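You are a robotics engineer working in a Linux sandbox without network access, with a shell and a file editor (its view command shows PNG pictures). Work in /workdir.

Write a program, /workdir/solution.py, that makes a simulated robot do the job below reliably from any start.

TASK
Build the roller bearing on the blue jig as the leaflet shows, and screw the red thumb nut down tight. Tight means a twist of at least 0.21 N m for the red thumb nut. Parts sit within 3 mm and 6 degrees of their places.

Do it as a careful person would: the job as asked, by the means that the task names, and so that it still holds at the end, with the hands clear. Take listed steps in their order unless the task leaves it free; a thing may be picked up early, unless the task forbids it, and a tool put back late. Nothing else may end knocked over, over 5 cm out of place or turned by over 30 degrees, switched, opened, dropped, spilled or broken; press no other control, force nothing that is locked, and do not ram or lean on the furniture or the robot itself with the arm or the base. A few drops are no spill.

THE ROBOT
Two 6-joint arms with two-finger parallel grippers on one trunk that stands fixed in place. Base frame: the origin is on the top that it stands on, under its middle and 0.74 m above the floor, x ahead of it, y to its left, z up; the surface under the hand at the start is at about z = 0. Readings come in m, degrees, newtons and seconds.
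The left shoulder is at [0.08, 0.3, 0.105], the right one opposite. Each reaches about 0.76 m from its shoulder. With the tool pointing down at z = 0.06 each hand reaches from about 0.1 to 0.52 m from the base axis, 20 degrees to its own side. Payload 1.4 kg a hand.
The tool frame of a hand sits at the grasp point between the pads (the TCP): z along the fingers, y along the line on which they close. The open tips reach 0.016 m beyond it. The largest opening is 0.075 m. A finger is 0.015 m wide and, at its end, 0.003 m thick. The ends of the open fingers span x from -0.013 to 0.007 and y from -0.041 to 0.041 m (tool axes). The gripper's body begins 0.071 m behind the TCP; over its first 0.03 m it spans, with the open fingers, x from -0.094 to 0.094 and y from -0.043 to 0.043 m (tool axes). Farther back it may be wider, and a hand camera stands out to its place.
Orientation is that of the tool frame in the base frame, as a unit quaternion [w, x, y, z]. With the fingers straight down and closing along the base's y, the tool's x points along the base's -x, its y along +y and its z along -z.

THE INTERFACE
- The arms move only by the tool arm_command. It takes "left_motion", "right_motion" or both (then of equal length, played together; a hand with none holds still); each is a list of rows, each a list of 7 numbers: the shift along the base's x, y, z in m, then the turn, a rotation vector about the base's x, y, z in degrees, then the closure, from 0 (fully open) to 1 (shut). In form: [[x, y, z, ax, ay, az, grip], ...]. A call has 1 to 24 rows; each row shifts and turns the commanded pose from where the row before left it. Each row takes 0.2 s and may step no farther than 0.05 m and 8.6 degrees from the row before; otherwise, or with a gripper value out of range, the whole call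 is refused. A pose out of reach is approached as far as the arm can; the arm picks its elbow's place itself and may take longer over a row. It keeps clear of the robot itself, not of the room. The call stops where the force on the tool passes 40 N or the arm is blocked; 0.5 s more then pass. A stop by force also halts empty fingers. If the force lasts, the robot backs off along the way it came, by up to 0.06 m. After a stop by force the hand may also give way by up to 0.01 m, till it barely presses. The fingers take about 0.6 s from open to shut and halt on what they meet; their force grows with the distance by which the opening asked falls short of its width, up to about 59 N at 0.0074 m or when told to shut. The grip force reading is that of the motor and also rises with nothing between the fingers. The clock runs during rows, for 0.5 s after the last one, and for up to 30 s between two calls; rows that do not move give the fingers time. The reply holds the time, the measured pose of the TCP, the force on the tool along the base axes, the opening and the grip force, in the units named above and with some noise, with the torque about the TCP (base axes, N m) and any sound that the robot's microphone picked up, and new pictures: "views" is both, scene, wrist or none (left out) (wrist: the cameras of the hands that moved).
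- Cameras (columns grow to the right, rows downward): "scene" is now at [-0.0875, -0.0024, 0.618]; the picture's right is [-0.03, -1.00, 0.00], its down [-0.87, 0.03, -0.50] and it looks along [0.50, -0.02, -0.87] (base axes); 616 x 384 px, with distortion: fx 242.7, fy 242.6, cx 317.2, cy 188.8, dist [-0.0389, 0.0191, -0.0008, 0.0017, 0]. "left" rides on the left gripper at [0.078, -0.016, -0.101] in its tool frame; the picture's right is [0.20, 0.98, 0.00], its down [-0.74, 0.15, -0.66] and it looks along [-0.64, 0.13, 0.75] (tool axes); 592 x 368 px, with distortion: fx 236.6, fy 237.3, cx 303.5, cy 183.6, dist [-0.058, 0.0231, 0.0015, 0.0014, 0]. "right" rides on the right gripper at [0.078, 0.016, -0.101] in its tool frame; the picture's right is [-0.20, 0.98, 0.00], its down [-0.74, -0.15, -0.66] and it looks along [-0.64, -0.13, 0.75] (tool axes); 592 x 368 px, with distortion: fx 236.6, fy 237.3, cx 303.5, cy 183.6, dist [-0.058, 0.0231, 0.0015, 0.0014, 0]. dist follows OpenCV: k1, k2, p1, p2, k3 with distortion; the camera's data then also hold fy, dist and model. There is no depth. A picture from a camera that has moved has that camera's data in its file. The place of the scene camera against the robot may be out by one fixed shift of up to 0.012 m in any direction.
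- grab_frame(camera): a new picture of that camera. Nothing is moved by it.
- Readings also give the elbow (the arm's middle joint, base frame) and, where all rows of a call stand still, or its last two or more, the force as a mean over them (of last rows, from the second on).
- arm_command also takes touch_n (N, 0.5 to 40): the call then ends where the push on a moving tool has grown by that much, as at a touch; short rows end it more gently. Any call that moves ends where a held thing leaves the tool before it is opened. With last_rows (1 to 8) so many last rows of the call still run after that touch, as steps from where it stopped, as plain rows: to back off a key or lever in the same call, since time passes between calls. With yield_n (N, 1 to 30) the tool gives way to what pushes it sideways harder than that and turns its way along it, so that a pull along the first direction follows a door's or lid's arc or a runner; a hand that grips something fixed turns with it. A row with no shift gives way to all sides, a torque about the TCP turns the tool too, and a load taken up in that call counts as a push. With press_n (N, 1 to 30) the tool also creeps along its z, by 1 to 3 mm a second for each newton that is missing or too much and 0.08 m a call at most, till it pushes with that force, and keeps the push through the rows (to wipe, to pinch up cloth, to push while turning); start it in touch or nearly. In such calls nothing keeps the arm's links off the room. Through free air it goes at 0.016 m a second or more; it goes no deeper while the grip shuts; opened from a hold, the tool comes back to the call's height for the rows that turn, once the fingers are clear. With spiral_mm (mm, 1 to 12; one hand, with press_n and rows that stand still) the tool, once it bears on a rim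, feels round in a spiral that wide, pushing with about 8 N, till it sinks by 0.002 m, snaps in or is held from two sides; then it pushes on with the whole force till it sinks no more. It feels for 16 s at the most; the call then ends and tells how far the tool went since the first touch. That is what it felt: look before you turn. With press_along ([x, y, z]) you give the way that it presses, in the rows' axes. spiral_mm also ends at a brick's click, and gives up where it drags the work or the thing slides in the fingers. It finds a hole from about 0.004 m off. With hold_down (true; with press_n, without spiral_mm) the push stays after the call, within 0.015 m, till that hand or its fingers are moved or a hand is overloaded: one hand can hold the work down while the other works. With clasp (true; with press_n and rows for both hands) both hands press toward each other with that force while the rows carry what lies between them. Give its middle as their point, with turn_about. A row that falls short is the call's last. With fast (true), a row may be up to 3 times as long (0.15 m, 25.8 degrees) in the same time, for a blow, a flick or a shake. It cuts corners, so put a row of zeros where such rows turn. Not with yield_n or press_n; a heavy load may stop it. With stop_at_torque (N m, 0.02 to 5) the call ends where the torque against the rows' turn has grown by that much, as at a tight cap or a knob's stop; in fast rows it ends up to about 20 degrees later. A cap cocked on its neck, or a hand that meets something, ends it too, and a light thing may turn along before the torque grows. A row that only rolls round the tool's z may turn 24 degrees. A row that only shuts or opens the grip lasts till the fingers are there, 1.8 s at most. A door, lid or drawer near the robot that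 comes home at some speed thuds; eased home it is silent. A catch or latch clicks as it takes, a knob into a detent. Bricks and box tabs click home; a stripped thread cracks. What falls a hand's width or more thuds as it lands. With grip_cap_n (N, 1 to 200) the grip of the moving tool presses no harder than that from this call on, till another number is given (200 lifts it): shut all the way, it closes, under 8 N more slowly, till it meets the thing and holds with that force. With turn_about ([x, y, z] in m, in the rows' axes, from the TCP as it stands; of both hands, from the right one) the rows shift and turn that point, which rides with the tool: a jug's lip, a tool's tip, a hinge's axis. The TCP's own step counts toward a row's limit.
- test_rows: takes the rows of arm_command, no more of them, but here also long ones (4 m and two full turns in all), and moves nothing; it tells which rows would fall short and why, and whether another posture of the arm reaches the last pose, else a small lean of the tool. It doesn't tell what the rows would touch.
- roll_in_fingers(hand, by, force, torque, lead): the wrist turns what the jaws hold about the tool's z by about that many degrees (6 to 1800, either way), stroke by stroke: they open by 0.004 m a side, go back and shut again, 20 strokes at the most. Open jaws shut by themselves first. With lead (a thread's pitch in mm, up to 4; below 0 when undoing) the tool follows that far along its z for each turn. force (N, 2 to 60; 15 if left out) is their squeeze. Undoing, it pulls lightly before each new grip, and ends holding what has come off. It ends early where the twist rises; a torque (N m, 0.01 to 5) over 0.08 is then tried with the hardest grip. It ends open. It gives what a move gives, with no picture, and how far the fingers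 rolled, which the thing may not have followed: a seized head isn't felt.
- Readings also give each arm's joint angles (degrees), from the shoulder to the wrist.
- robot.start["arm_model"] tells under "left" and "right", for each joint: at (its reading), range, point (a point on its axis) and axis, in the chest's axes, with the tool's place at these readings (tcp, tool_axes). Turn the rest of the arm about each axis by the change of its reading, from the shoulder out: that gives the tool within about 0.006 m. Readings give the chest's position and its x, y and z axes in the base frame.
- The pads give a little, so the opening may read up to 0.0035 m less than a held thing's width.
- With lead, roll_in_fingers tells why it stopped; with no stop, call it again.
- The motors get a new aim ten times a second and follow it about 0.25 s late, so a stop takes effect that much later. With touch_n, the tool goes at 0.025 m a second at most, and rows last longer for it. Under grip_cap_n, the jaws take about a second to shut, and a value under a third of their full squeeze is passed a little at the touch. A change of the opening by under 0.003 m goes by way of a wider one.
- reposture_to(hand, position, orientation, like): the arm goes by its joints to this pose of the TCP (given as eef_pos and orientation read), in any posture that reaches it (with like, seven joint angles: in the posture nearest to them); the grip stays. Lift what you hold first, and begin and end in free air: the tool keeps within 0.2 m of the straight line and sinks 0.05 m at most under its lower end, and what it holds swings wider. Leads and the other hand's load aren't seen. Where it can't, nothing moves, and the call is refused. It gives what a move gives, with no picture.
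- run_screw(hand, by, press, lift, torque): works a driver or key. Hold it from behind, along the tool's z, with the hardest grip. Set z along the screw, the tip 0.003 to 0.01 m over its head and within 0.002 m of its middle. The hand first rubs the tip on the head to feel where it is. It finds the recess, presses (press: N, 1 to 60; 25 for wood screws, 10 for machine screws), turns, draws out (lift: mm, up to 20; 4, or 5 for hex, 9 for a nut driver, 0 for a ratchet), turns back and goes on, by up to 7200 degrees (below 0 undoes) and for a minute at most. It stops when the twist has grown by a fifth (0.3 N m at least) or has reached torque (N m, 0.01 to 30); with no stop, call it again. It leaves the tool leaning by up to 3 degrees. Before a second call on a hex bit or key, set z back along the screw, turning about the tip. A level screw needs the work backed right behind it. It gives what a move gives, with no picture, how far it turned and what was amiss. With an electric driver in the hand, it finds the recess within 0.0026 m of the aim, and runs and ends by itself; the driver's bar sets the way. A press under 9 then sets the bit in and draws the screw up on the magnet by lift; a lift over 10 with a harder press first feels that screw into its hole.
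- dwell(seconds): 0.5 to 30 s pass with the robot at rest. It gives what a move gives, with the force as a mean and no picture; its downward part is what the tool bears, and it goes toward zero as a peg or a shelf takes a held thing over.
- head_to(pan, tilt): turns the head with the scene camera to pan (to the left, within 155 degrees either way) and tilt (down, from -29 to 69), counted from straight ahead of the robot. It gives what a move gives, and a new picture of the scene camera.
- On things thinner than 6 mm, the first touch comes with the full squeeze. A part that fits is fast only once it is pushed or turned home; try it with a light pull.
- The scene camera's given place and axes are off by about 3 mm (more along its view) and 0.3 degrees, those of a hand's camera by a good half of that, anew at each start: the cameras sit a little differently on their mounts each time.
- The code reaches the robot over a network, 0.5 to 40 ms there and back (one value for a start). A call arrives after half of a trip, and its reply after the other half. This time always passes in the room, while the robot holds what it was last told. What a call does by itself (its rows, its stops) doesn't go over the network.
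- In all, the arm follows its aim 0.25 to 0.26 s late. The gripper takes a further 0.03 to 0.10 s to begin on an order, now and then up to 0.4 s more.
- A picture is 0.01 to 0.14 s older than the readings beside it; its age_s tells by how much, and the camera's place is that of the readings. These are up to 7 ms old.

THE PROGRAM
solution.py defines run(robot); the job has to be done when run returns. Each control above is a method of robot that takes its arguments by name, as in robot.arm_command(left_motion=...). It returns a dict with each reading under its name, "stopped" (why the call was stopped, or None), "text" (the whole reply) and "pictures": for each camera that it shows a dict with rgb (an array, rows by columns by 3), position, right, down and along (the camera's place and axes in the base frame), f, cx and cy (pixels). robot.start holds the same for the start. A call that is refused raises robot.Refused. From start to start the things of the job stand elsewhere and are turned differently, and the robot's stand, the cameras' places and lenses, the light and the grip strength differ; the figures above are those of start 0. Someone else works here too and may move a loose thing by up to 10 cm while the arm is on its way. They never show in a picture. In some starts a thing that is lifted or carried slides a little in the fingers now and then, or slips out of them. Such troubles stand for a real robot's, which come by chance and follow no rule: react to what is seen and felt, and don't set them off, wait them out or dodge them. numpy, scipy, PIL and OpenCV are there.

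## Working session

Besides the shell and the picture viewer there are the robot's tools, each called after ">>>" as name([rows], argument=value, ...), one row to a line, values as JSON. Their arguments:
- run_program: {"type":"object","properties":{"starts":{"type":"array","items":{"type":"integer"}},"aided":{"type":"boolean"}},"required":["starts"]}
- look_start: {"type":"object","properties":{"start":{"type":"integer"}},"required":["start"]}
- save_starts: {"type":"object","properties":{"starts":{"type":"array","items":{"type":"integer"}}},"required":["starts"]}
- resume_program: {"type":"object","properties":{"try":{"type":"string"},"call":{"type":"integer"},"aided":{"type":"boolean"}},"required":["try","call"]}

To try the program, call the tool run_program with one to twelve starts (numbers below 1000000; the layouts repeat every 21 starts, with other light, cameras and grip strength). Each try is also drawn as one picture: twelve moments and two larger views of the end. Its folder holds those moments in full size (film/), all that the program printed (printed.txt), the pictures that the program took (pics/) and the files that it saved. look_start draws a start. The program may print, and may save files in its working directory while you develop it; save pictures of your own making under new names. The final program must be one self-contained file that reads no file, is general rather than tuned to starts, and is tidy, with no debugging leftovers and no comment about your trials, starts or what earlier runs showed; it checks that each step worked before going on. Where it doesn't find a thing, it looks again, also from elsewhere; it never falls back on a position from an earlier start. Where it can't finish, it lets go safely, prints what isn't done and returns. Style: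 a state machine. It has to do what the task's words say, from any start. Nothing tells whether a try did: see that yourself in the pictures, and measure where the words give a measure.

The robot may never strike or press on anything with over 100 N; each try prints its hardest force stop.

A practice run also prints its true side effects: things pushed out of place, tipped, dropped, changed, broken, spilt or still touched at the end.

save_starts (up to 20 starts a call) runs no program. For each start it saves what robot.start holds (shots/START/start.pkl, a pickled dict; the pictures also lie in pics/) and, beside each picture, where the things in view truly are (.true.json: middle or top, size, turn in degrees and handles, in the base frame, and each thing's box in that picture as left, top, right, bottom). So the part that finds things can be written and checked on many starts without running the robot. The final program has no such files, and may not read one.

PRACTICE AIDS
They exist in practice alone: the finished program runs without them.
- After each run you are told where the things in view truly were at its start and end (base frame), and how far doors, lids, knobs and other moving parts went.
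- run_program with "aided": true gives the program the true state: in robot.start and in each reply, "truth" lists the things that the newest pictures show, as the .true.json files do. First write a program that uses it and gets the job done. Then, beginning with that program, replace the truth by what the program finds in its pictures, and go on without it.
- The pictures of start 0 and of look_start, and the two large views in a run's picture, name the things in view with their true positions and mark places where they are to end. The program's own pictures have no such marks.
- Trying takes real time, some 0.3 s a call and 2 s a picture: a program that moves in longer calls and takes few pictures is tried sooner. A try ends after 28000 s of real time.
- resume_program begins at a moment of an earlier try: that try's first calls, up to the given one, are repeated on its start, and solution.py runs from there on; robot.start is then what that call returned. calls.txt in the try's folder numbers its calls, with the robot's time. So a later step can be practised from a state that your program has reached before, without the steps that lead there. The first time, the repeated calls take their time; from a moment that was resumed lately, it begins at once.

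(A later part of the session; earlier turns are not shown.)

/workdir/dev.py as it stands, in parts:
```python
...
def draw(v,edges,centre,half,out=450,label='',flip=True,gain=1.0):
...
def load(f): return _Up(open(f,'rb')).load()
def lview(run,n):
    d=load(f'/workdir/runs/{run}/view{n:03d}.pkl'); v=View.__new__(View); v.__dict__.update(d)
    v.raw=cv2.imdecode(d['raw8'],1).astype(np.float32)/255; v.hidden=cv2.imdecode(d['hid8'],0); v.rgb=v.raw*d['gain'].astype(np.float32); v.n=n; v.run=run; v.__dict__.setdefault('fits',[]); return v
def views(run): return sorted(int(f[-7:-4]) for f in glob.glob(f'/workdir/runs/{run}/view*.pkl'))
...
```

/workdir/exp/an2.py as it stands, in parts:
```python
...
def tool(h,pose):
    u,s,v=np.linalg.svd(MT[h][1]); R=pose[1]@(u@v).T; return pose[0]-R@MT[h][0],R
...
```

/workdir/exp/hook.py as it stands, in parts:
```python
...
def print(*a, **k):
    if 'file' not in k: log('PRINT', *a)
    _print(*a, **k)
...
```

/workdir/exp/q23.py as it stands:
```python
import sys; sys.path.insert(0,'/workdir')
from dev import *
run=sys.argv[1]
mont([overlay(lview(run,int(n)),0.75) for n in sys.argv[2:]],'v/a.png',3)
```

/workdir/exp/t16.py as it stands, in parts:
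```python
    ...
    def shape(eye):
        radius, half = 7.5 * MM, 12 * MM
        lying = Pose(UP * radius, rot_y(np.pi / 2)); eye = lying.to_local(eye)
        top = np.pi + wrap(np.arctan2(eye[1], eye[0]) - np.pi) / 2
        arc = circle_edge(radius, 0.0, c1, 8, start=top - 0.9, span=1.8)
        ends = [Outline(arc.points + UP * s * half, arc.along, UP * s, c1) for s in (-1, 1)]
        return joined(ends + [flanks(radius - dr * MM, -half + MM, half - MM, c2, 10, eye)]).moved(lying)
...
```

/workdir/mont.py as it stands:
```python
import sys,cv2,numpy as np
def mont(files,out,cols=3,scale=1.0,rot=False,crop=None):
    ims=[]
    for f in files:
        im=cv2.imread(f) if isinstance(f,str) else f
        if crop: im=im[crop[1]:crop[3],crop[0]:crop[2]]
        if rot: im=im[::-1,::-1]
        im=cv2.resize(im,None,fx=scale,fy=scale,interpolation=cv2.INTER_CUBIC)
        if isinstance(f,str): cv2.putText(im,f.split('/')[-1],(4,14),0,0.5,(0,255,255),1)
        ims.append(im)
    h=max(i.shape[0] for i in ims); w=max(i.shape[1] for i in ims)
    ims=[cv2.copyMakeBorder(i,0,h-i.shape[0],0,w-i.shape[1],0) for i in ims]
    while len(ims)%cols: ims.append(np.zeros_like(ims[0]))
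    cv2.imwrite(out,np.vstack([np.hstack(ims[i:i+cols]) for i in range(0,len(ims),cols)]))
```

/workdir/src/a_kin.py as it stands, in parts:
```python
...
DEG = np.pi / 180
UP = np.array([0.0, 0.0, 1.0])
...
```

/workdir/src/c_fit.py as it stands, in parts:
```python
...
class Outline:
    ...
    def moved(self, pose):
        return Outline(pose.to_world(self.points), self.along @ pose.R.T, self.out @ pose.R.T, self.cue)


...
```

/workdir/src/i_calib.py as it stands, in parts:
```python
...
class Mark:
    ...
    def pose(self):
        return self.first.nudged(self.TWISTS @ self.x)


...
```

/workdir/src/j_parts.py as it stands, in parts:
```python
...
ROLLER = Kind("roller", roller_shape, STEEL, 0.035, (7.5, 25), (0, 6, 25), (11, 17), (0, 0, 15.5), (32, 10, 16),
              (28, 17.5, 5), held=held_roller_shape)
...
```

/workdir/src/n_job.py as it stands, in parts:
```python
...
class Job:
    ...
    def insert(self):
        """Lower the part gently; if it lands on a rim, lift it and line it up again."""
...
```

```bash
cd /workdir && awk -F'[][]' '$2+0>=229 && $2+0<=241' runs/048_start197/trace.txt | grep -v "fit sight\|look bias\|built" | cut -c1-210; awk -F'[][]' '$2+0>=391 && $2+0<=425' runs/048_start197/trace.txt | grep -v "fit sight\|look bias\|built\| 3 p\|trim miss" | cut -c1-170;  python3 exp/q23.py 048_start197 $(python3 -c "
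from dev import *
print(*[n for n in views('048_start197') if 229<=n<=241][:6])")
```

```text
[229  538.5]     arm_command left 7 p [179.3  77.3  87.8] w 25.6 F [0.1, 0.7, 0.0] T 0.0 2.9s
[229  538.5]       miss [-0.04  0.11  0.44 -0.64  0.02 -0.01] mm [ 0.11 -0.51 -2.52]
[229  538.5] == choose 11
[229  538.5]    move ('left', 'roller', array([527.43,  61.13,   0.  ]), 'pitch 30', 'cost 1.07', 'q', array([-26.95,  39.6 , -27.14,  48.41,  -0.63,   2.98]), 'direct', False) cpu 0.4
[229  538.5] == approach 11
[230  542.0]     arm_command left 12 p [522.2  69.9  80. ] w 31.5 F [-0.9, 0.5, 0.4] T 0.01 3.9s
[230  542.0]       miss [ 0.28 -0.02  0.42  0.37  0.07 -0.06] mm [-1.62  3.78 -2.7 ]
[230  542.0] == grasp 11
[231  544.9]     arm_command left 10 p [524.6  67.6  31.8] w 31.5 F [-0.3, -1.0, 1.0] T 0.04 2.7s
[231  544.9]       miss [ 0.08  0.07 -0.02  0.23 -0.02  0.03] mm [-0.55  1.03 -0.89]
[231  544.9]       swung [-0.08 -0.24 -0.49] part-goal [-0.29  1.85 -1.05] q [-26.48  40.28 -16.49  36.62  -1.2    3.41]
[232  546.0]     arm_command left 3 p [524.1  66.8  32.1] w 31.5 F [-1.0, -0.1, -0.1] T -0.02 1.7s
[232  546.0]       trim miss [0.08 0.24 0.22]
[233  547.0]     arm_command left 1 p [524.   66.6  32.1] w 13.6 F [0.5, 0.6, 0.3] T -0.01 2.2s
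[233  547.0]       fit measure_held held_roller_shape sup 0.81 n 29 d [0.32 0.2  0.34] [ 0.03 -0.02  0.  ]
[233  547.0]       held True [ 9.89  0.42 30.51] [-28.45  -0.17 -49.73] vs plan [-1.62  0.31 -0.68]
[233  547.0] == set_down 11
[234  550.8]     arm_command left 15 p [ 339.4 -161.3   78.8] w 13.6 F [-1.4, 1.9, -2.5] T -0.01 6.0s
[234  550.8]       miss [-0.3   0.97 -0.65  0.24 -0.09  0.06] mm [-2.06 -2.41 -5.4 ]
[235  552.9]     arm_command left 9 p [ 346.  -160.6   35.4] w 13.6 F [0.5, 1.2, 0.2] T 0.01 STOP stopped in row 6 (left hand): the force on the tool passed its limit at 40 N (the readings are from after the st
[235  552.9] PRINT Setback: the left arm stopped: stopped in row 6 (left hand): the force on the tool passed its limit at 40 N (the readings are from after the stop); the commanded pose is now the measured one
[235  552.9] == recover 11
[235  552.9] == set_down 11
[236  553.8]     reposture_to left 0 p [ 345.7 -160.9   35.6] w 13.6 F [-0.7, 0.5, -0.6] T -0.02 1.1s
[237  557.3]     arm_command left 15 p [238.3  67.1  84.6] w 13.6 F [0.4, -0.4, 0.2] T 0.05 5.5s
[237  557.3]       miss [-0.17  0.21 -0.22  0.34  0.33 -0.42] mm [-0.45  0.22 -0.26]
[238  560.4]     arm_command left 9 p [238.9  63.1  31.9] w 13.6 F [0.5, 0.8, 1.5] T 0.02 3.2s
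[238  560.4]       miss [-0.1  -0.44 -0.22  0.19 -0.05  0.1 ] mm [ 0.22 -1.22  3.04]
[239  562.5]     arm_command left 7 p [239.7  62.9  85.5] w 25.5 F [0.4, -0.2, -0.2] T 0.02 2.1s
[239  562.5]       miss [-0.05  0.32  0.26 -0.63  0.07 -0.04] mm [ 0.64 -0.96 -2.17]
[239  562.5] == choose 11
[239  562.5]    move ('right', 'roller', array([119.57,  75.19,   0.  ]), 'pitch 0', 'cost 0.42', 'q', array([ 80.97,  35.03, -23.2 ,  76.66,   0.28,   4.31]), 'direct', True) cpu 0.3
[239  562.5] == approach 11
[240  567.5]     arm_command left 20 p [  7.7 575.8 148.1] w 74.6 F [-0.1, -1.7, -1.6] T 0.01 4.2s
[240  567.5]       miss [ 0.33 -0.18  0.62 -0.78  0.19  0.5 ] mm [-2.65  0.34 -1.9 ]
[241  568.7]     reposture_to right 0 p [   8.9 -570.7  144.6] w 74.4 F [0.0, 0.6, -0.2] T 0.0 1.0s
[391  929.3]     arm_command right 7 p [464.5 -67.9 111.1] w 57.6 F [-0.7, -1.1, -0.8] T -0.02 3.2s
[391  929.3]       miss [ 0.02  0.1   0.14  0.15 -0.01  0.02] mm [-1.05 -0.46 -1.68]
[391  929.3] == inspect 16
[391  929.3]       fit <genexpr> close_disc_shape sup 0.96 n 54 d [-0.55  0.5   0.15] [ 0.01 -0.02  0.  ]
[391  929.3] == choose 17
[391  929.3]    move ('right', 'thumb nut', array([ 279.4 , -193.22,    0.  ]), 'pitch 15', 'cost 3.85', 'q', array([ 26.7 , -10.43,  35.14,  49.77,   0.79,  -4.78]), 'di
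[391  929.3] == approach 17
[392  932.3]     arm_command right 9 p [ 275.9 -192.5   74.6] w 49.7 F [0.8, 0.8, -0.1] T 0.03 2.9s
[392  932.3]       miss [ 0.27 -0.5   0.14  0.09 -0.11  0.07] mm [-1.1   0.43  1.26]
[392  932.3]       fit fit_tumbled tumbled_nut_shape sup 0.86 n 38 d [-0.05  0.13  0.29] [ 0.2  -0.52 -0.  ]
[392  932.3]       fit fit_tumbled tumbled_nut_shape sup 0.65 n 30 d [-4.83 -2.76 -0.02] [ 0.02  0.01 -0.  ]
[392  932.3]    KNOWN [('thumb nut', False, array([ 278., -192.,    8.]), 0, 1.0)] true []
[392  932.3] == grasp 17
[393  935.2]     arm_command right 11 p [ 276.4 -191.2   20.9] w 49.7 F [0.1, 1.3, -0.4] T 0.0 2.1s
[393  935.2]       miss [-0.1  -0.17  0.04  0.21 -0.01  0.08] mm [-0.63 -0.76  0.38]
[393  935.2]       swung [ 0.04 -0.3   0.08] part-goal [-1.   -0.78  0.03] q [26.98 -7.   44.88 36.11  0.68 -4.1 ]
[395  937.8]     arm_command right 1 p [ 278.  -190.4   21.2] w 30.2 F [-0.7, 0.2, -0.8] T 0.01 2.5s
[395  937.8]       fit measure_held close_nut_shape sup 0.73 n 35 d [ 2.07  0.91 -0.35] [-0.03  0.12  0.  ]
[395  937.8]       fit measure_held close_nut_shape sup 0.72 n 34 d [ 2.3   1.04 -0.58] [-0.01  0.09  0.  ]
[395  937.8]       fit measure_held close_nut_shape sup 0.72 n 34 d [ 2.22  0.99 -3.5 ] [-0.01  0.11  0.  ]
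[395  937.8]       fit measure_held close_nut_shape sup 0.75 n 36 d [2.39 1.07 2.36] [-0.02  0.08  0.  ]
[395  937.8]       fit measure_held close_nut_shape sup 0.09 n 4 d [-1.32 -0.79 -1.59] [ 0. -0.  0.]
[395  937.8]       fit measure_held close_nut_shape sup 0.06 n 3 d [ 0.05 -0.    0.08] [-0.  0.  0.]
[395  937.8]       held True [ 1.8  -0.22 21.39] [-15.15  -0.03 -55.26] vs plan [-1.   -0.25  0.4 ]
[395  937.8] == carry 17
[396  941.5]     arm_command right 14 p [466.6 -69.9 104.7] w 30.2 F [0.1, 0.0, 0.0] T -0.01 5.3s
[396  941.5]       miss [-0.16  0.56  0.15  0.03 -0.17 -0.01] mm [ 0.37 -1.87 -5.08]
[396  941.5]       fit measure_held close_nut_shape sup 0.88 n 42 d [-0.08 -0.01 -0.1 ] [-0.15  0.27 -0.  ]
[396  941.5]       fit measure_held close_nut_shape sup 0.88 n 42 d [-0.37 -0.16  0.15] [-0.4  0.6 -0. ]
[396  941.5]       fit measure_held close_nut_shape sup 0.79 n 38 d [-0.9  -0.4  -2.39] [-0.85  1.18  0.  ]
[396  941.5]       fit measure_held close_nut_shape sup 0.85 n 41 d [-0.25 -0.04  3.02] [-0.24  0.36 -0.  ]
[396  941.5]       fit measure_held close_nut_shape sup 0.90 n 43 d [0.45 0.28 5.42] [ 0.21 -0.22 -0.  ]
[396  941.5]       fit measure_held close_nut_shape sup 0.06 n 3 d [-0.9  -0.68 -1.02] [-0.11  0.14  0.  ]
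[396  941.5]       held True [ 1.89 -0.17 21.47] [-15.44  -0.07 -55.18] vs plan [-1.02 -0.22  0.49]
[397  943.5]     arm_command right 7 p [467.7 -68.4 114.4] w 30.2 F [1.1, 0.9, 0.1] T 0.0 3.2s
[397  943.5]       miss [-0.02 -0.91  0.92 -0.57  0.01 -0.09] mm [-0.63 -0.61  2.94]
[397  943.5] == line_up 17
[397  943.5]       fit measure_held close_nut_shape sup 0.85 n 41 d [-0.15 -0.18  0.16] [-0.26  0.39 -0.  ]
[397  943.5]       fit measure_held close_nut_shape sup 0.77 n 36 d [-1.32 -0.91  1.12] [-1.36  1.88 -0.01]
[397  943.5]       fit measure_held close_nut_shape sup 0.74 n 35 d [-2.15 -1.47 -1.14] [-2.04  2.78 -0.02]
[397  943.5]       fit measure_held close_nut_shape sup 0.83 n 39 d [-0.39 -0.31  3.33] [-0.47  0.71 -0.  ]
[397  943.5]       fit measure_held close_nut_shape sup 0.83 n 39 d [0.16 0.07 5.89] [-0.21  0.33 -0.  ]
[397  943.5]       fit measure_held close_nut_shape sup 0.08 n 4 d [-0.26 -1.89 -1.06] [-0.12  0.16 -0.  ]
[397  943.5]       held True [ 2.06 -0.23 21.25] [-15.89  -0.1  -55.05] vs plan [-1.02 -0.28  0.29]
[397  943.5]       swung [ 1.4  -0.19  0.37] part-goal [ 0.06 -1.18 10.81] tilt [-0.98 -0.49] q [ 29.71  38.62 -35.1   67.78   1.98  -8.69]
[400  947.0] == insert 17
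[400  947.0]       swung [ 1.69 -0.07  0.24] part-goal [ 0.36 -0.51 13.17] tilt [-0.98 -0.85] q [ 29.6   38.57 -35.08  67.63   2.33  -8.7 ]
[401  949.6]     arm_command right 10 p [467.1 -68.4 102.7] w 30.2 F [1.4, 0.1, 1.3] T 0.0 2.7s
[401  949.6]       miss [ 0.01 -0.87 -0.32  0.48 -0.07  0.03] mm [-0.55 -0.45  8.14]
[402  951.8]     arm_command right 8 p [467.3 -66.7 108.7] w 30.2 F [0.8, 0.4, 0.1] T 0.02 3.3s
[402  951.8]       miss [-0.12 -0.07  0.5  -0.16  0.01 -0.08] mm [-0.4  -1.43 -1.84]
[402  951.8] == line_up 17
[402  951.8]       fit measure_held close_nut_shape sup 0.83 n 40 d [-0.02  0.1   0.  ] [-0.33  0.46 -0.  ]
[402  951.8]       fit measure_held close_nut_shape sup 0.83 n 40 d [-0.26 -0.05  0.2 ] [-0.57  0.77 -0.  ]
[402  951.8]       fit measure_held close_nut_shape sup 0.79 n 38 d [-0.61 -0.25 -2.52] [-0.75  1.01 -0.  ]
[402  951.8]       fit measure_held close_nut_shape sup 0.81 n 39 d [0.07 0.17 2.92] [-0.3   0.41 -0.  ]
[402  951.8]       fit measure_held close_nut_shape sup 0.90 n 43 d [0.54 0.45 5.53] [ 0.03 -0.03  0.  ]
[402  951.8]       fit measure_held close_nut_shape sup 0.06 n 3 d [-0.56 -1.73 -1.23] [-0.15  0.2  -0.  ]
[402  951.8]       held True [ 2.03 -0.13 21.26] [-16.43  -0.11 -54.89] vs plan [-1.27 -0.19  0.33]
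[402  951.8]       swung [ 0.62 -0.27 -0.24] part-goal [-1.34  0.18  4.69] tilt [-0.    0.02] q [ 29.93  39.13 -34.71  67.37   1.94  -8.69]
[407  957.6] == insert 17
[407  957.6]       swung [ 0.85 -0.17  0.28] part-goal [-0.05 -0.98  6.53] tilt [-0.28  0.24] q [ 29.82  39.11 -34.6   67.19   1.58  -8.71]
[408  960.0]     arm_command right 9 p [467.5 -67.7 102.8] w 30.2 F [1.1, 0.5, 1.7] T -0.03 2.4s
[408  960.0]       miss [-0.15 -1.11  0.16  0.14  0.03  0.01] mm [-0.38 -1.48  7.86]
[409  962.2]     arm_command right 8 p [468.4 -66.2 109. ] w 30.2 F [1.4, 0.2, -0.8] T -0.03 3.3s
[409  962.2]       miss [ 0.04  0.1   0.26 -0.17  0.03 -0.02] mm [-0.36  0.31 -1.98]
[409  962.2] == line_up 17
[409  962.2]       fit measure_held close_nut_shape sup 0.79 n 38 d [-0.01  0.   -0.01] [-0.07  0.09 -0.  ]
[409  962.2]       fit measure_held close_nut_shape sup 0.79 n 38 d [ 0.02  0.04 -0.04] [-0.06  0.08 -0.  ]
[409  962.2]       fit measure_held close_nut_shape sup 0.77 n 37 d [-0.47 -0.26 -2.64] [-0.43  0.57 -0.  ]
[409  962.2]       fit measure_held close_nut_shape sup 0.83 n 40 d [0.31 0.18 2.75] [ 0.17 -0.23  0.  ]
[409  962.2]       fit measure_held close_nut_shape sup 0.88 n 42 d [0.69 0.39 5.45] [ 0.46 -0.6   0.  ]
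[409  962.2]       fit measure_held close_nut_shape sup 0.08 n 4 d [-0.45 -1.36 -1.03] [-0.13  0.17 -0.  ]
[409  962.2]       held True [ 1.44 -0.23 22.01] [-15.7   -0.11 -55.1 ] vs plan [-1.58 -0.29  1.05]
[409  962.2]       swung [ 0.54  0.13 -0.4 ] part-goal [-0.03  1.55  4.33] tilt [-1.15 -0.88] q [ 29.86  38.58 -33.74  66.27   2.1   -8.68]
[415  969.1] == insert 17
[415  969.1]       swung [ 0.77 -0.14  0.28] part-goal [ 0.05 -0.95  5.98] tilt [-1.19 -0.29] q [ 29.79  38.58 -33.69  66.51   1.49  -8.69]
[416  971.5]     arm_command right 9 p [466.8 -67.9 103.2] w 30.2 F [1.4, 0.1, 2.6] T 0.0 2.4s
[416  971.5]       miss [-0.1  -0.93 -0.12  0.46  0.07 -0.01] mm [-0.87 -1.26  7.61]
[417  973.7]     arm_command right 8 p [468.1 -67.  110.2] w 30.2 F [2.3, 1.9, 1.0] T 0.02 3.6s
[417  973.7]       miss [ 0.06  0.15  0.01  0.09  0.   -0.07] mm [-0.59  0.21 -1.32]
[417  973.7] == line_up 17
[417  973.7]       fit measure_held close_nut_shape sup 0.88 n 42 d [-0.17 -0.08  0.12] [-0.14  0.2  -0.  ]
[417  973.7]       fit measure_held close_nut_shape sup 0.81 n 39 d [-0.91 -0.47  0.71] [-0.59  0.77 -0.  ]
[417  973.7]       fit measure_held close_nut_shape sup 0.79 n 38 d [-1.06 -0.56 -2.17] [-0.59  0.78 -0.  ]
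[417  973.7]       fit measure_held close_nut_shape sup 0.83 n 40 d [-0.25 -0.12  3.19] [-0.2   0.27 -0.  ]
[417  973.7]       fit measure_held close_nut_shape sup 0.92 n 44 d [0.19 0.11 5.83] [ 0.13 -0.16  0.  ]
[417  973.7]       held True [ 1.58 -0.2  21.84] [-15.93  -0.12 -55.04] vs plan [-1.52 -0.26  0.89]
[417  973.7]       swung [ 0.71 -0.16 -0.34] part-goal [-1.04  0.77  5.48] tilt [-0.33 -0.16] q [ 29.87  39.62 -35.89  68.21   1.9   -8.72]
[422  979.5] == insert 17
[422  979.5]       swung [ 0.9  -0.25  0.21] part-goal [-0.46 -0.94  6.93] tilt [-0.46  0.27] q [ 29.82  39.63 -35.77  68.22   1.39  -8.71]
[423  981.8]     arm_command right 9 p [467.2 -68.1 103. ] w 30.2 F [0.8, 1.3, 2.6] T -0.01 2.5s
[423  981.8]       miss [-0.1  -1.07  0.18  0.28  0.06  0.03] mm [-1.2  -1.4   7.36]
[424  984.0]     arm_command right 8 p [467.5 -66.8 110.6] w 30.2 F [0.2, 0.1, -0.3] T -0.02 3.2s
[424  984.0]       miss [ 0.07 -0.09  0.37 -0.05  0.   -0.04] mm [-1.22 -0.02 -1.08]
[424  984.0] == line_up 17
[424  984.0]       fit measure_held close_nut_shape sup 0.88 n 42 d [-0.33 -0.21  0.24] [ 0.16 -0.2   0.  ]
[424  984.0]       fit measure_held close_nut_shape sup 0.83 n 40 d [-0.89 -0.5   0.68] [-0.38  0.5  -0.  ]
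[424  984.0]       fit measure_held close_nut_shape sup 0.83 n 40 d [-1.27 -0.75 -2.  ] [-0.58  0.78 -0.  ]
[424  984.0]       fit measure_held close_nut_shape sup 0.92 n 44 d [-0.58 -0.35  3.43] [-0.02  0.04 -0.  ]
[424  984.0]       held True [ 1.89 -0.17 21.5 ] [-15.68  -0.13 -55.11] vs plan [-1.11 -0.23  0.53]
[424  984.0]       swung [ 0.82 -0.36 -0.26] part-goal [-1.7   0.1   6.23] tilt [-0.8  -0.46] q [ 29.92  39.08 -35.03  67.6    1.89  -8.7 ]
```

View /workdir/v/a.png

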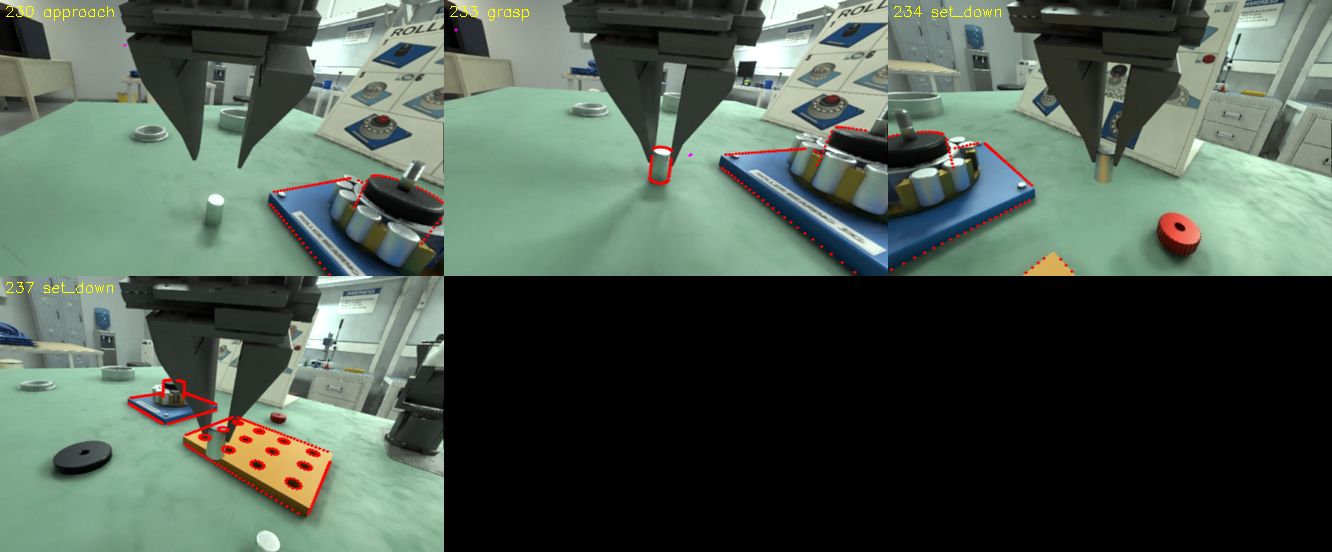

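```bash
cd /workdir && (awk -F'[][]' '$2+0>=183 && $2+0<=188' runs/048_start178/trace.txt; awk -F'[][]' '$2+0>=208 && $2+0<=213' runs/048_start178/trace.txt) | grep -v "fit sight\|look bias\|built" | cut -c1-190;  python3 exp/q23.py 048_start178 184 186 187 209 211 212
```

```text
[183  349.1]     arm_command left 8 p [298.7 249.2 103.4] w 19.4 F [-0.3, -0.3, 0.5] T -0.03 3.2s
[183  349.1]       miss [-0.12 -0.01  0.53 -0.93  0.01 -0.09] mm [ 1.46 -0.52 -2.29]
[183  349.1] == inspect 8
[183  349.1]       fit <genexpr> roller_shape sup 0.92 n 22 d [ 0.08  1.24 -0.12] [-0.01 -0.   -0.  ]
[183  349.1] == choose 9
[183  349.1]    move ('left', 'roller', array([398.29,  -2.36,   0.  ]), 'pitch 0', 'cost 0.22', 'q', array([-35.67,  45.44, -39.17,  84.1 ,  -0.58, -78.39]), 'direct', True) cpu 0.2
[183  349.1] == approach 9
[184  352.1]     arm_command left 11 p [396.   -1.1  77.9] w 32.5 F [0.1, 0.9, -0.6] T 0.03 3.5s
[184  352.1]       miss [-0.22  0.6   0.22 -0.55 -0.19 -0.11] mm [-0.43 -2.52 -5.4 ]
[184  352.1] == grasp 9
[185  355.6]     arm_command left 10 p [402.6   4.3  40.3] w 32.5 F [-0.9, 0.8, -0.4] T 0.01 2.0s
[185  355.6]       miss [ 0.04 -0.99 -0.41  0.04  0.06  0.06] mm [ 2.55 -1.17  9.04]
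[185  355.6] PRINT Setback: the fingers did not get down beside the roller
[185  355.6] == recover 9
[186  358.6]     arm_command left 12 p [401.3   4.8 107.5] w 32.5 F [1.8, -1.4, 0.0] T 0.0 3.2s
[186  358.6]       miss [-0.23 -0.17  0.34 -0.13  0.01 -0.17] mm [-1.54 -1.09 -0.19]
[186  358.6] == choose 9
[186  358.6]    move ('left', 'roller', array([399.05,   0.07,   0.  ]), 'pitch 0', 'cost 0.28', 'q', array([-46.32,  45.04, -38.72,  85.4 ,  -0.22,  90.99]), 'direct', True) cpu 0.2
[186  358.6] == approach 9
[187  360.6]     reposture_to left 0 p [401.    4.7 107.4] w 32.5 F [2.6, -0.7, 1.4] T 0.0 1.4s
[188  365.9]     arm_command left 24 p [399.2   5.9  79.1] w 32.5 F [0.6, -0.6, 0.4] T 0.01 3.3s
[208  401.4]     arm_command left 6 p [338.3 196.  110. ] w 0.0 F [0.8, 1.4, -1.3] T -0.01 2.6s
[208  401.4]       miss [ 0.03 -0.28  0.15 -0.39 -0.06 -0.04] mm [ 0.86 -0.39  0.46]
[208  401.4] == choose 10
[208  401.4]    move ('left', 'roller', array([ 261.41, -133.87,    0.  ]), 'pitch 0', 'cost 0.54', 'q', array([-68.84,  44.49, -38.06,  83.49,  -0.28, 113.41]), 'direct', True) cpu 0.2
[208  401.4] == approach 10
[209  406.8]     arm_command left 23 p [ 264.8 -127.3   83.8] w 32.0 F [-2.1, 2.8, -1.0] T 0.01 6.7s
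[209  406.8]       miss [-0.02 -0.2   0.51 -0.27 -0.29 -0.2 ] mm [-1.16  0.39 -0.97]
[209  406.8] == grasp 10
[210  409.8]     arm_command left 10 p [ 272.8 -126.4   41.9] w 32.0 F [0.8, -1.2, 1.2] T 0.02 2.6s
[210  409.8]       miss [ 0.16 -1.07 -0.41  0.31  0.    0.39] mm [ 1.83 -1.35 10.25]
[210  409.8] PRINT Setback: the fingers did not get down beside the roller
[210  409.8] == recover 10
[211  412.7]     arm_command left 12 p [ 274.8 -125.3  111.9] w 32.0 F [0.4, -2.3, -0.3] T -0.02 4.0s
[211  412.7]       miss [ 0.02 -0.08 -0.67  0.43  0.09  0.22] mm [ 0.57 -0.4   3.75]
[211  412.7] == choose 10
[211  412.7]    move ('left', 'roller', array([ 263.19, -131.81,    0.  ]), 'pitch 0', 'cost 0.61', 'q', array([ -58.5 ,   46.18,  -40.88,   84.7 ,   -0.76, -101.25]), 'direct', True) cpu 0.
[211  412.7] == approach 10
[212  414.4]     reposture_to left 0 p [ 274.8 -125.3  111.8] w 32.0 F [1.1, -1.2, 0.2] T 0.02 1.4s
[213  419.8]     arm_command left 24 p [ 243.9 -104.9   90.4] w 32.0 F [-2.9, 4.0, -2.4] T -0.01 5.4sTraceback (most recent call last):
  File "/workdir/exp/q23.py", line 4, in <module>
    mont([overlay(lview(run,int(n)),0.75) for n in sys.argv[2:]],'v/a.png',3)
                  ~~~~~^^^^^^^^^^^^
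  File "/workdir/dev.py", line 29, in lview
    d=load(f'/workdir/runs/{run}/view{n:03d}.pkl'); v=View.__new__(View); v.__dict__.update(d)
  File "/workdir/dev.py", line 27, in load
    def load(f): return _Up(open(f,'rb')).load()
                            ~~~~^^^^^^^^
FileNotFoundError: [Errno 2] No such file or directory: '/workdir/runs/048_start178/view187.pkl'
```

View /workdir/v/a.png

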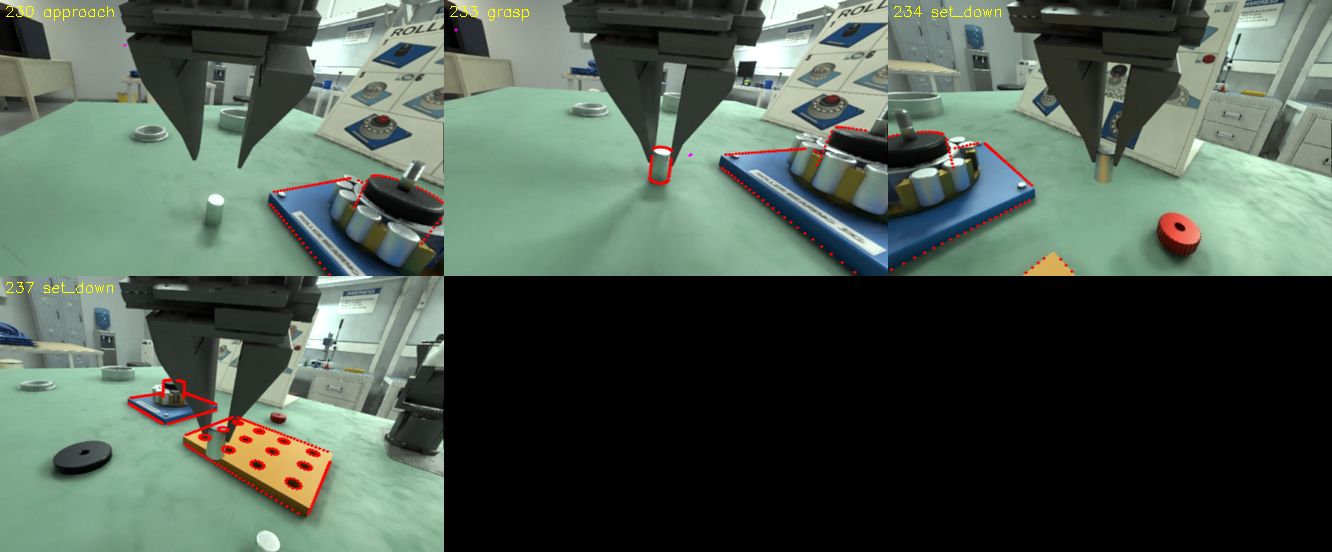

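```bash
cd /workdir && (awk -F'[][]' '$2+0>=184 && $2+0<=193' runs/048_start178/trace.txt; awk -F'[][]' '$2+0>=209 && $2+0<=218' runs/048_start178/trace.txt) | grep  "look bias\|arm_command\|fit sight\|held T" | cut -c1-130; grep " miss \[" runs/048_start178/trace.txt | grep -v trim | sed -n '20,60p' | cut -c1-100 | awk 'NR%2'; cat > exp/q28.py <<'E'
import sys; sys.path.insert(0,'/workdir')
from dev import *
run='048_start178'; ims=[]
for n in (184,209):
    job,name,_=load(f'runs/{run}/job{n}.pkl'); h=job.hand; p=job.move.part.pose; v=lview(run,n)
    print(name,p.p,job.move.pick.pose.p,h.arm.learnt/DEG, h.tool.p, h.tool.R[:,1])
    ims.append(draw(v,[ROLLER.shape(None).moved(p)],p.p+UP*0.03,0.05,330,str(n)))
    v=lview(run,n+2); ims.append(draw(v,[ROLLER.shape(None).moved(p)],p.p+UP*0.03,0.05,330,str(n+2)))
mont(ims,'v/a.png',4)
E
python3 exp/q28.py
```

```text
[184  352.1]     arm_command left 11 p [396.   -1.1  77.9] w 32.5 F [0.1, 0.9, -0.6] T 0.03 3.5s
[184  352.1]       fit sight tray_shape sup 0.76 n 133 d [1.2  0.06 0.45] [-0.19  0.03  0.24]
[184  352.1]       fit sight jig_shape sup 0.99 n 87 d [ 0.1   0.75 -0.38] [0.14 0.13 0.21]
[184  352.1]       look bias [-0.63 -0.59  0.49] [-0.06 -0.01 -0.14]
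[185  355.6]     arm_command left 10 p [402.6   4.3  40.3] w 32.5 F [-0.9, 0.8, -0.4] T 0.01 2.0s
[186  358.6]     arm_command left 12 p [401.3   4.8 107.5] w 32.5 F [1.8, -1.4, 0.0] T 0.0 3.2s
[186  358.6]       fit sight tray_shape sup 0.78 n 127 d [ 0.53 -0.36  0.31] [0.02 0.11 0.19]
[186  358.6]       fit sight jig_shape sup 0.98 n 119 d [-0.32 -0.61  0.1 ] [-0.24  0.06  0.19]
[186  358.6]       look bias [-0.09  0.09 -0.32] [ 0.08 -0.   -0.09]
[188  365.9]     arm_command left 24 p [399.2   5.9  79.1] w 32.5 F [0.6, -0.6, 0.4] T 0.01 3.3s
[189  366.6]     arm_command left 1 p [399.6   5.8  79.3] w 32.5 F [0.6, -0.2, -0.4] T -0.02 2.3s
[189  366.6]       fit sight tray_shape sup 0.88 n 178 d [-0.14 -1.45 -0.21] [-0.19  0.48 -0.01]
[189  366.6]       fit sight jig_shape sup 1.00 n 11 d [ 0.   -0.84 -0.38] [ 0.05 -0.    0.01]
[189  366.6]       look bias [0.03 0.92 0.13] [ 0.2  -0.04 -0.02]
[190  370.0]     arm_command left 11 p [398.8   5.4  27.9] w 32.5 F [-1.2, 1.5, -0.9] T 0.01 2.0s
[191  371.2]     arm_command left 3 p [399.7   4.9  29.2] w 32.5 F [0.3, -0.7, 0.0] T 0.02 0.8s
[192  372.3]     arm_command left 3 p [401.    3.2  31.4] w 32.5 F [-0.1, 0.5, -1.5] T 0.01 0.9s
[193  373.2]     arm_command left 1 p [401.2   3.3  31.4] w 13.4 F [-1.1, 0.3, -0.1] T 0.01 2.8s
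[193  373.2]       fit sight tray_shape sup 0.84 n 145 d [-0.71 -0.55 -0.19] [-0.06  0.65  0.01]
[193  373.2]       look bias [0.28 0.41 0.18] [ 0.15 -0.19 -0.01]
[193  373.2]       held True [-0.46  0.35 32.03] [  0.26   0.3  -57.29] vs plan [-0.32  0.51  0.03]
[209  406.8]     arm_command left 23 p [ 264.8 -127.3   83.8] w 32.0 F [-2.1, 2.8, -1.0] T 0.01 6.7s
[209  406.8]       fit sight tray_shape sup 0.81 n 100 d [ 0.1   0.89 -1.14] [ 0.38 -0.37 -0.02]
[209  406.8]       look bias [-0.19 -0.41  1.62] [-0.22 -0.05 -0.02]
[210  409.8]     arm_command left 10 p [ 272.8 -126.4   41.9] w 32.0 F [0.8, -1.2, 1.2] T 0.02 2.6s
[211  412.7]     arm_command left 12 p [ 274.8 -125.3  111.9] w 32.0 F [0.4, -2.3, -0.3] T -0.02 4.0s
[211  412.7]       fit sight tray_shape sup 0.80 n 119 d [-0.96  0.7  -1.29] [0.04 0.84 0.07]
[211  412.7]       look bias [ 0. -0.  0.] [-0. -0. -0.]
[213  419.8]     arm_command left 24 p [ 243.9 -104.9   90.4] w 32.0 F [-2.9, 4.0, -2.4] T -0.01 5.4s
[214  421.7]     arm_command left 7 p [ 265.7 -123.    84.6] w 32.0 F [-1.4, 1.6, -0.4] T -0.01 3.5s
[214  421.7]       fit sight tray_shape sup 0.98 n 115 d [ 0.9   0.3  -0.37] [ 0.1  -0.17  0.07]
[214  421.7]       fit sight jig_shape sup 1.00 n 9 d [ 1.01 -0.01  0.18] [ 0.09  0.03 -0.52]
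[214  421.7]       look bias [-0.7  -0.07  0.23] [ 0.    0.06 -0.05]
[215  425.0]     arm_command left 10 p [ 265.4 -123.    31. ] w 32.0 F [-0.6, -0.4, 0.3] T -0.02 2.8s
[216  426.1]     arm_command left 3 p [ 265.7 -122.9   31.8] w 32.0 F [-0.2, 0.8, -0.6] T -0.01 1.1s
[217  427.3]     arm_command left 3 p [ 266.1 -122.8   31.9] w 32.0 F [1.2, -2.3, 0.1] T -0.01 1.1s
[218  428.4]     arm_command left 3 p [ 265.7 -123.2   33.4] w 32.0 F [0.6, -0.1, 0.6] T 0.0 1.1s
[ 46  109.3]       miss [ 0.02  0.29  0.35 -0.26 -0.06 -0.08] mm [-1.13  0.36 -2.82]
[ 52  119.1]       miss [-0.03  0.39 -0.02 -0.27  0.04  0.01] mm [ 1.11 -0.56 -1.98]
[ 54  124.8]       miss [ 0.09 -0.01  0.13 -0.05  0.    0.1 ] mm [ 0.01  0.62 -0.44]
[ 72  150.0]       miss [-0.    0.45 -0.05 -0.13 -0.09 -0.  ] mm [ 0.35 -0.38 -2.19]
[ 74  155.9]       miss [-0.25  0.39  0.18 -0.23 -0.05 -0.15] mm [-1.07 -0.11 -1.95]
[ 84  173.2]       miss [ 0.01  0.25  0.11 -0.22  0.04 -0.12] mm [ 0.2   0.11 -1.34]
[ 93  185.3]       miss [-0.05  0.36  0.2  -0.36  0.   -0.02] mm [ 0.43 -0.46 -2.21]
[ 95  191.1]       miss [ 0.1  -0.    0.02  0.1   0.06 -0.21] mm [0.31 0.6  0.05]
[101  204.8]       miss [-0.09  0.21 -0.08  0.12  0.01 -0.34] mm [-0.07 -0.43 -0.56]
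[103  210.4]       miss [-0.21 -0.03  0.39 -0.28 -0.14 -0.39] mm [-0.71 -1.58 -1.44]
[105  215.1]       miss [ 0.02 -0.04  0.4  -0.5  -0.08 -0.03] mm [ 0.28 -0.21 -1.69]
[107  221.7]       miss [-0.05  0.13 -0.26  0.06  0.11  0.01] mm [ 0.6  -0.96  0.48]
[118  238.8]       miss [-0.1   0.22 -0.03  0.04 -0.07 -0.03] mm [-0.45 -0.55 -0.89]
[120  243.5]       miss [-0.01  0.12  0.36 -0.4  -0.05  0.55] mm [ 0.16  0.25 -2.06]
[130  260.4]       miss [ 0.1   0.3   0.17 -0.33  0.41 -0.18] mm [ 0.72  1.49 -2.43]
[143  277.4]       miss [ 0.01 -0.21  0.48 -0.63  0.04 -0.03] mm [ 0.52  0.05 -1.26]
[145  284.4]       miss [ 0.04  0.36 -0.36  0.22  0.03  0.11] mm [ 0.54  0.24 -0.93]
[161  307.6]       miss [ 0.18  0.13  0.16 -0.28 -0.03 -0.04] mm [ 0.39  0.55 -1.25]
[163  313.4]       miss [-0.48  0.31  0.14 -0.34 -0.31  0.23] mm [-3.61 -1.23 -2.63]
[170  329.5]       miss [-0.02 -0.01 -0.09  0.02  0.49 -0.59] mm [0.86 1.44 0.06]
[180  343.2]       miss [-0.04  0.02 -0.29  0.25 -0.03  0.01] mm [ 0.35 -0.28  1.17]
grasp [0.3998 0.0001 0.    ] [0.3998 0.0001 0.    ] [[ 0.     -0.06   -0.0329  0.      0.      0.    ]
 [ 0.     -0.6599  0.      0.0112  0.      0.    ]] [ 0.3964 -0.0064  0.0794] [-0.6997  0.713  -0.0449]
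grasp [ 0.2637 -0.1325  0.    ] [ 0.2637 -0.1325  0.    ] [[ 0.     -0.06   -0.2001  0.      0.      0.    ]
 [ 0.     -0.5381  0.     -0.041   0.      0.    ]] [ 0.2587 -0.1348  0.0852] [-0.0027 -0.9987  0.0503]
```

View /workdir/v/a.png

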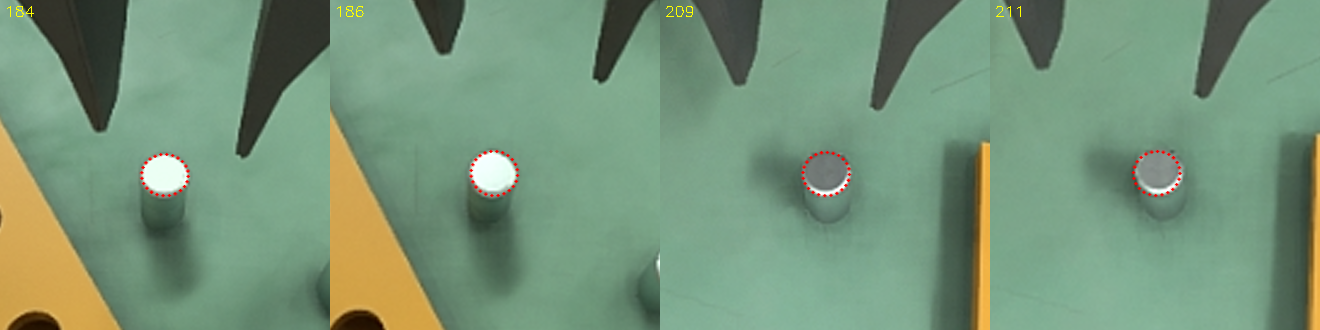

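```bash
cd /workdir && ls && wc -l src/*.py && cat build.py && cat ed.py
```

```text
bak
build.py
callno.py
dev.py
ds.sh
ed.py
exp
mont.py
pics
runs
shots
solution.py
src
start0
sum.py
tr.sh
v
   209 src/a_kin.py
    76 src/b_view.py
   172 src/c_fit.py
   257 src/d_shapes.py
   119 src/e_survey.py
    43 src/f_body.py
   137 src/g_space.py
   166 src/h_arm.py
   144 src/i_calib.py
   187 src/j_parts.py
    59 src/j_tumble.py
   164 src/k_hand.py
   215 src/l_bench.py
   342 src/m_plan.py
   526 src/n_job.py
  2816 total
"""python3 build.py [final] [resume=runs/x/jobN.pkl] [state=name] [stop=expr] [extra=file]"""
import sys,glob,re
o=dict(a.split('=',1) if '=' in a else (a,1) for a in sys.argv[1:])
s=''.join(open(f).read() for f in sorted(glob.glob('/workdir/src/*.py')))
if 'final' not in o:
    job=s[s.index("# ---- states"):]; states=[n for n in re.findall(r"    def (\w+)\(self\):",job) if re.search(r"self\.%s\b(?![(.])"%n,s[s.index("class Job"):]) or n=="begin"]; states=[n for n in states if n not in ('entry',)]
    if 'extra' in o: s+=open(o['extra']).read()
    s+=f"\nSTATES={states!r}\nSAVE=('choose','carry','line_up','insert','screw','recover','grasp','set_down','release')\nRESUME={('/workdir/'+o['resume']) if 'resume' in o else None!r}\nRESUME_STATE={o.get('state')!r}\nSTOP={'lambda job,name: '+o['stop'] if 'stop' in o else None}\n"+open('/workdir/exp/hook.py').read()
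    print(states)
compile(s,'solution.py','exec'); open('/workdir/solution.py','w').write(s); print(len(s.splitlines()),'lines')
def sub(f,a,b,n=1):
    f='/workdir/'+(f if '.' in f else 'src/'+f+'.py'); s=open(f).read(); assert a in s,(f,a); open(f,'w').write(s.replace(a,b) if n==0 else s.replace(a,b,n))
def block(f,a,b,new):
    """replace from the start of a up to (not including) the next b; b=None: to the end"""
    f='/workdir/'+(f if '.' in f else 'src/'+f+'.py'); s=open(f).read(); i=s.index(a); j=len(s) if b is None else s.index(b,i+len(a)); open(f,'w').write(s[:i]+new+s[j:])
```

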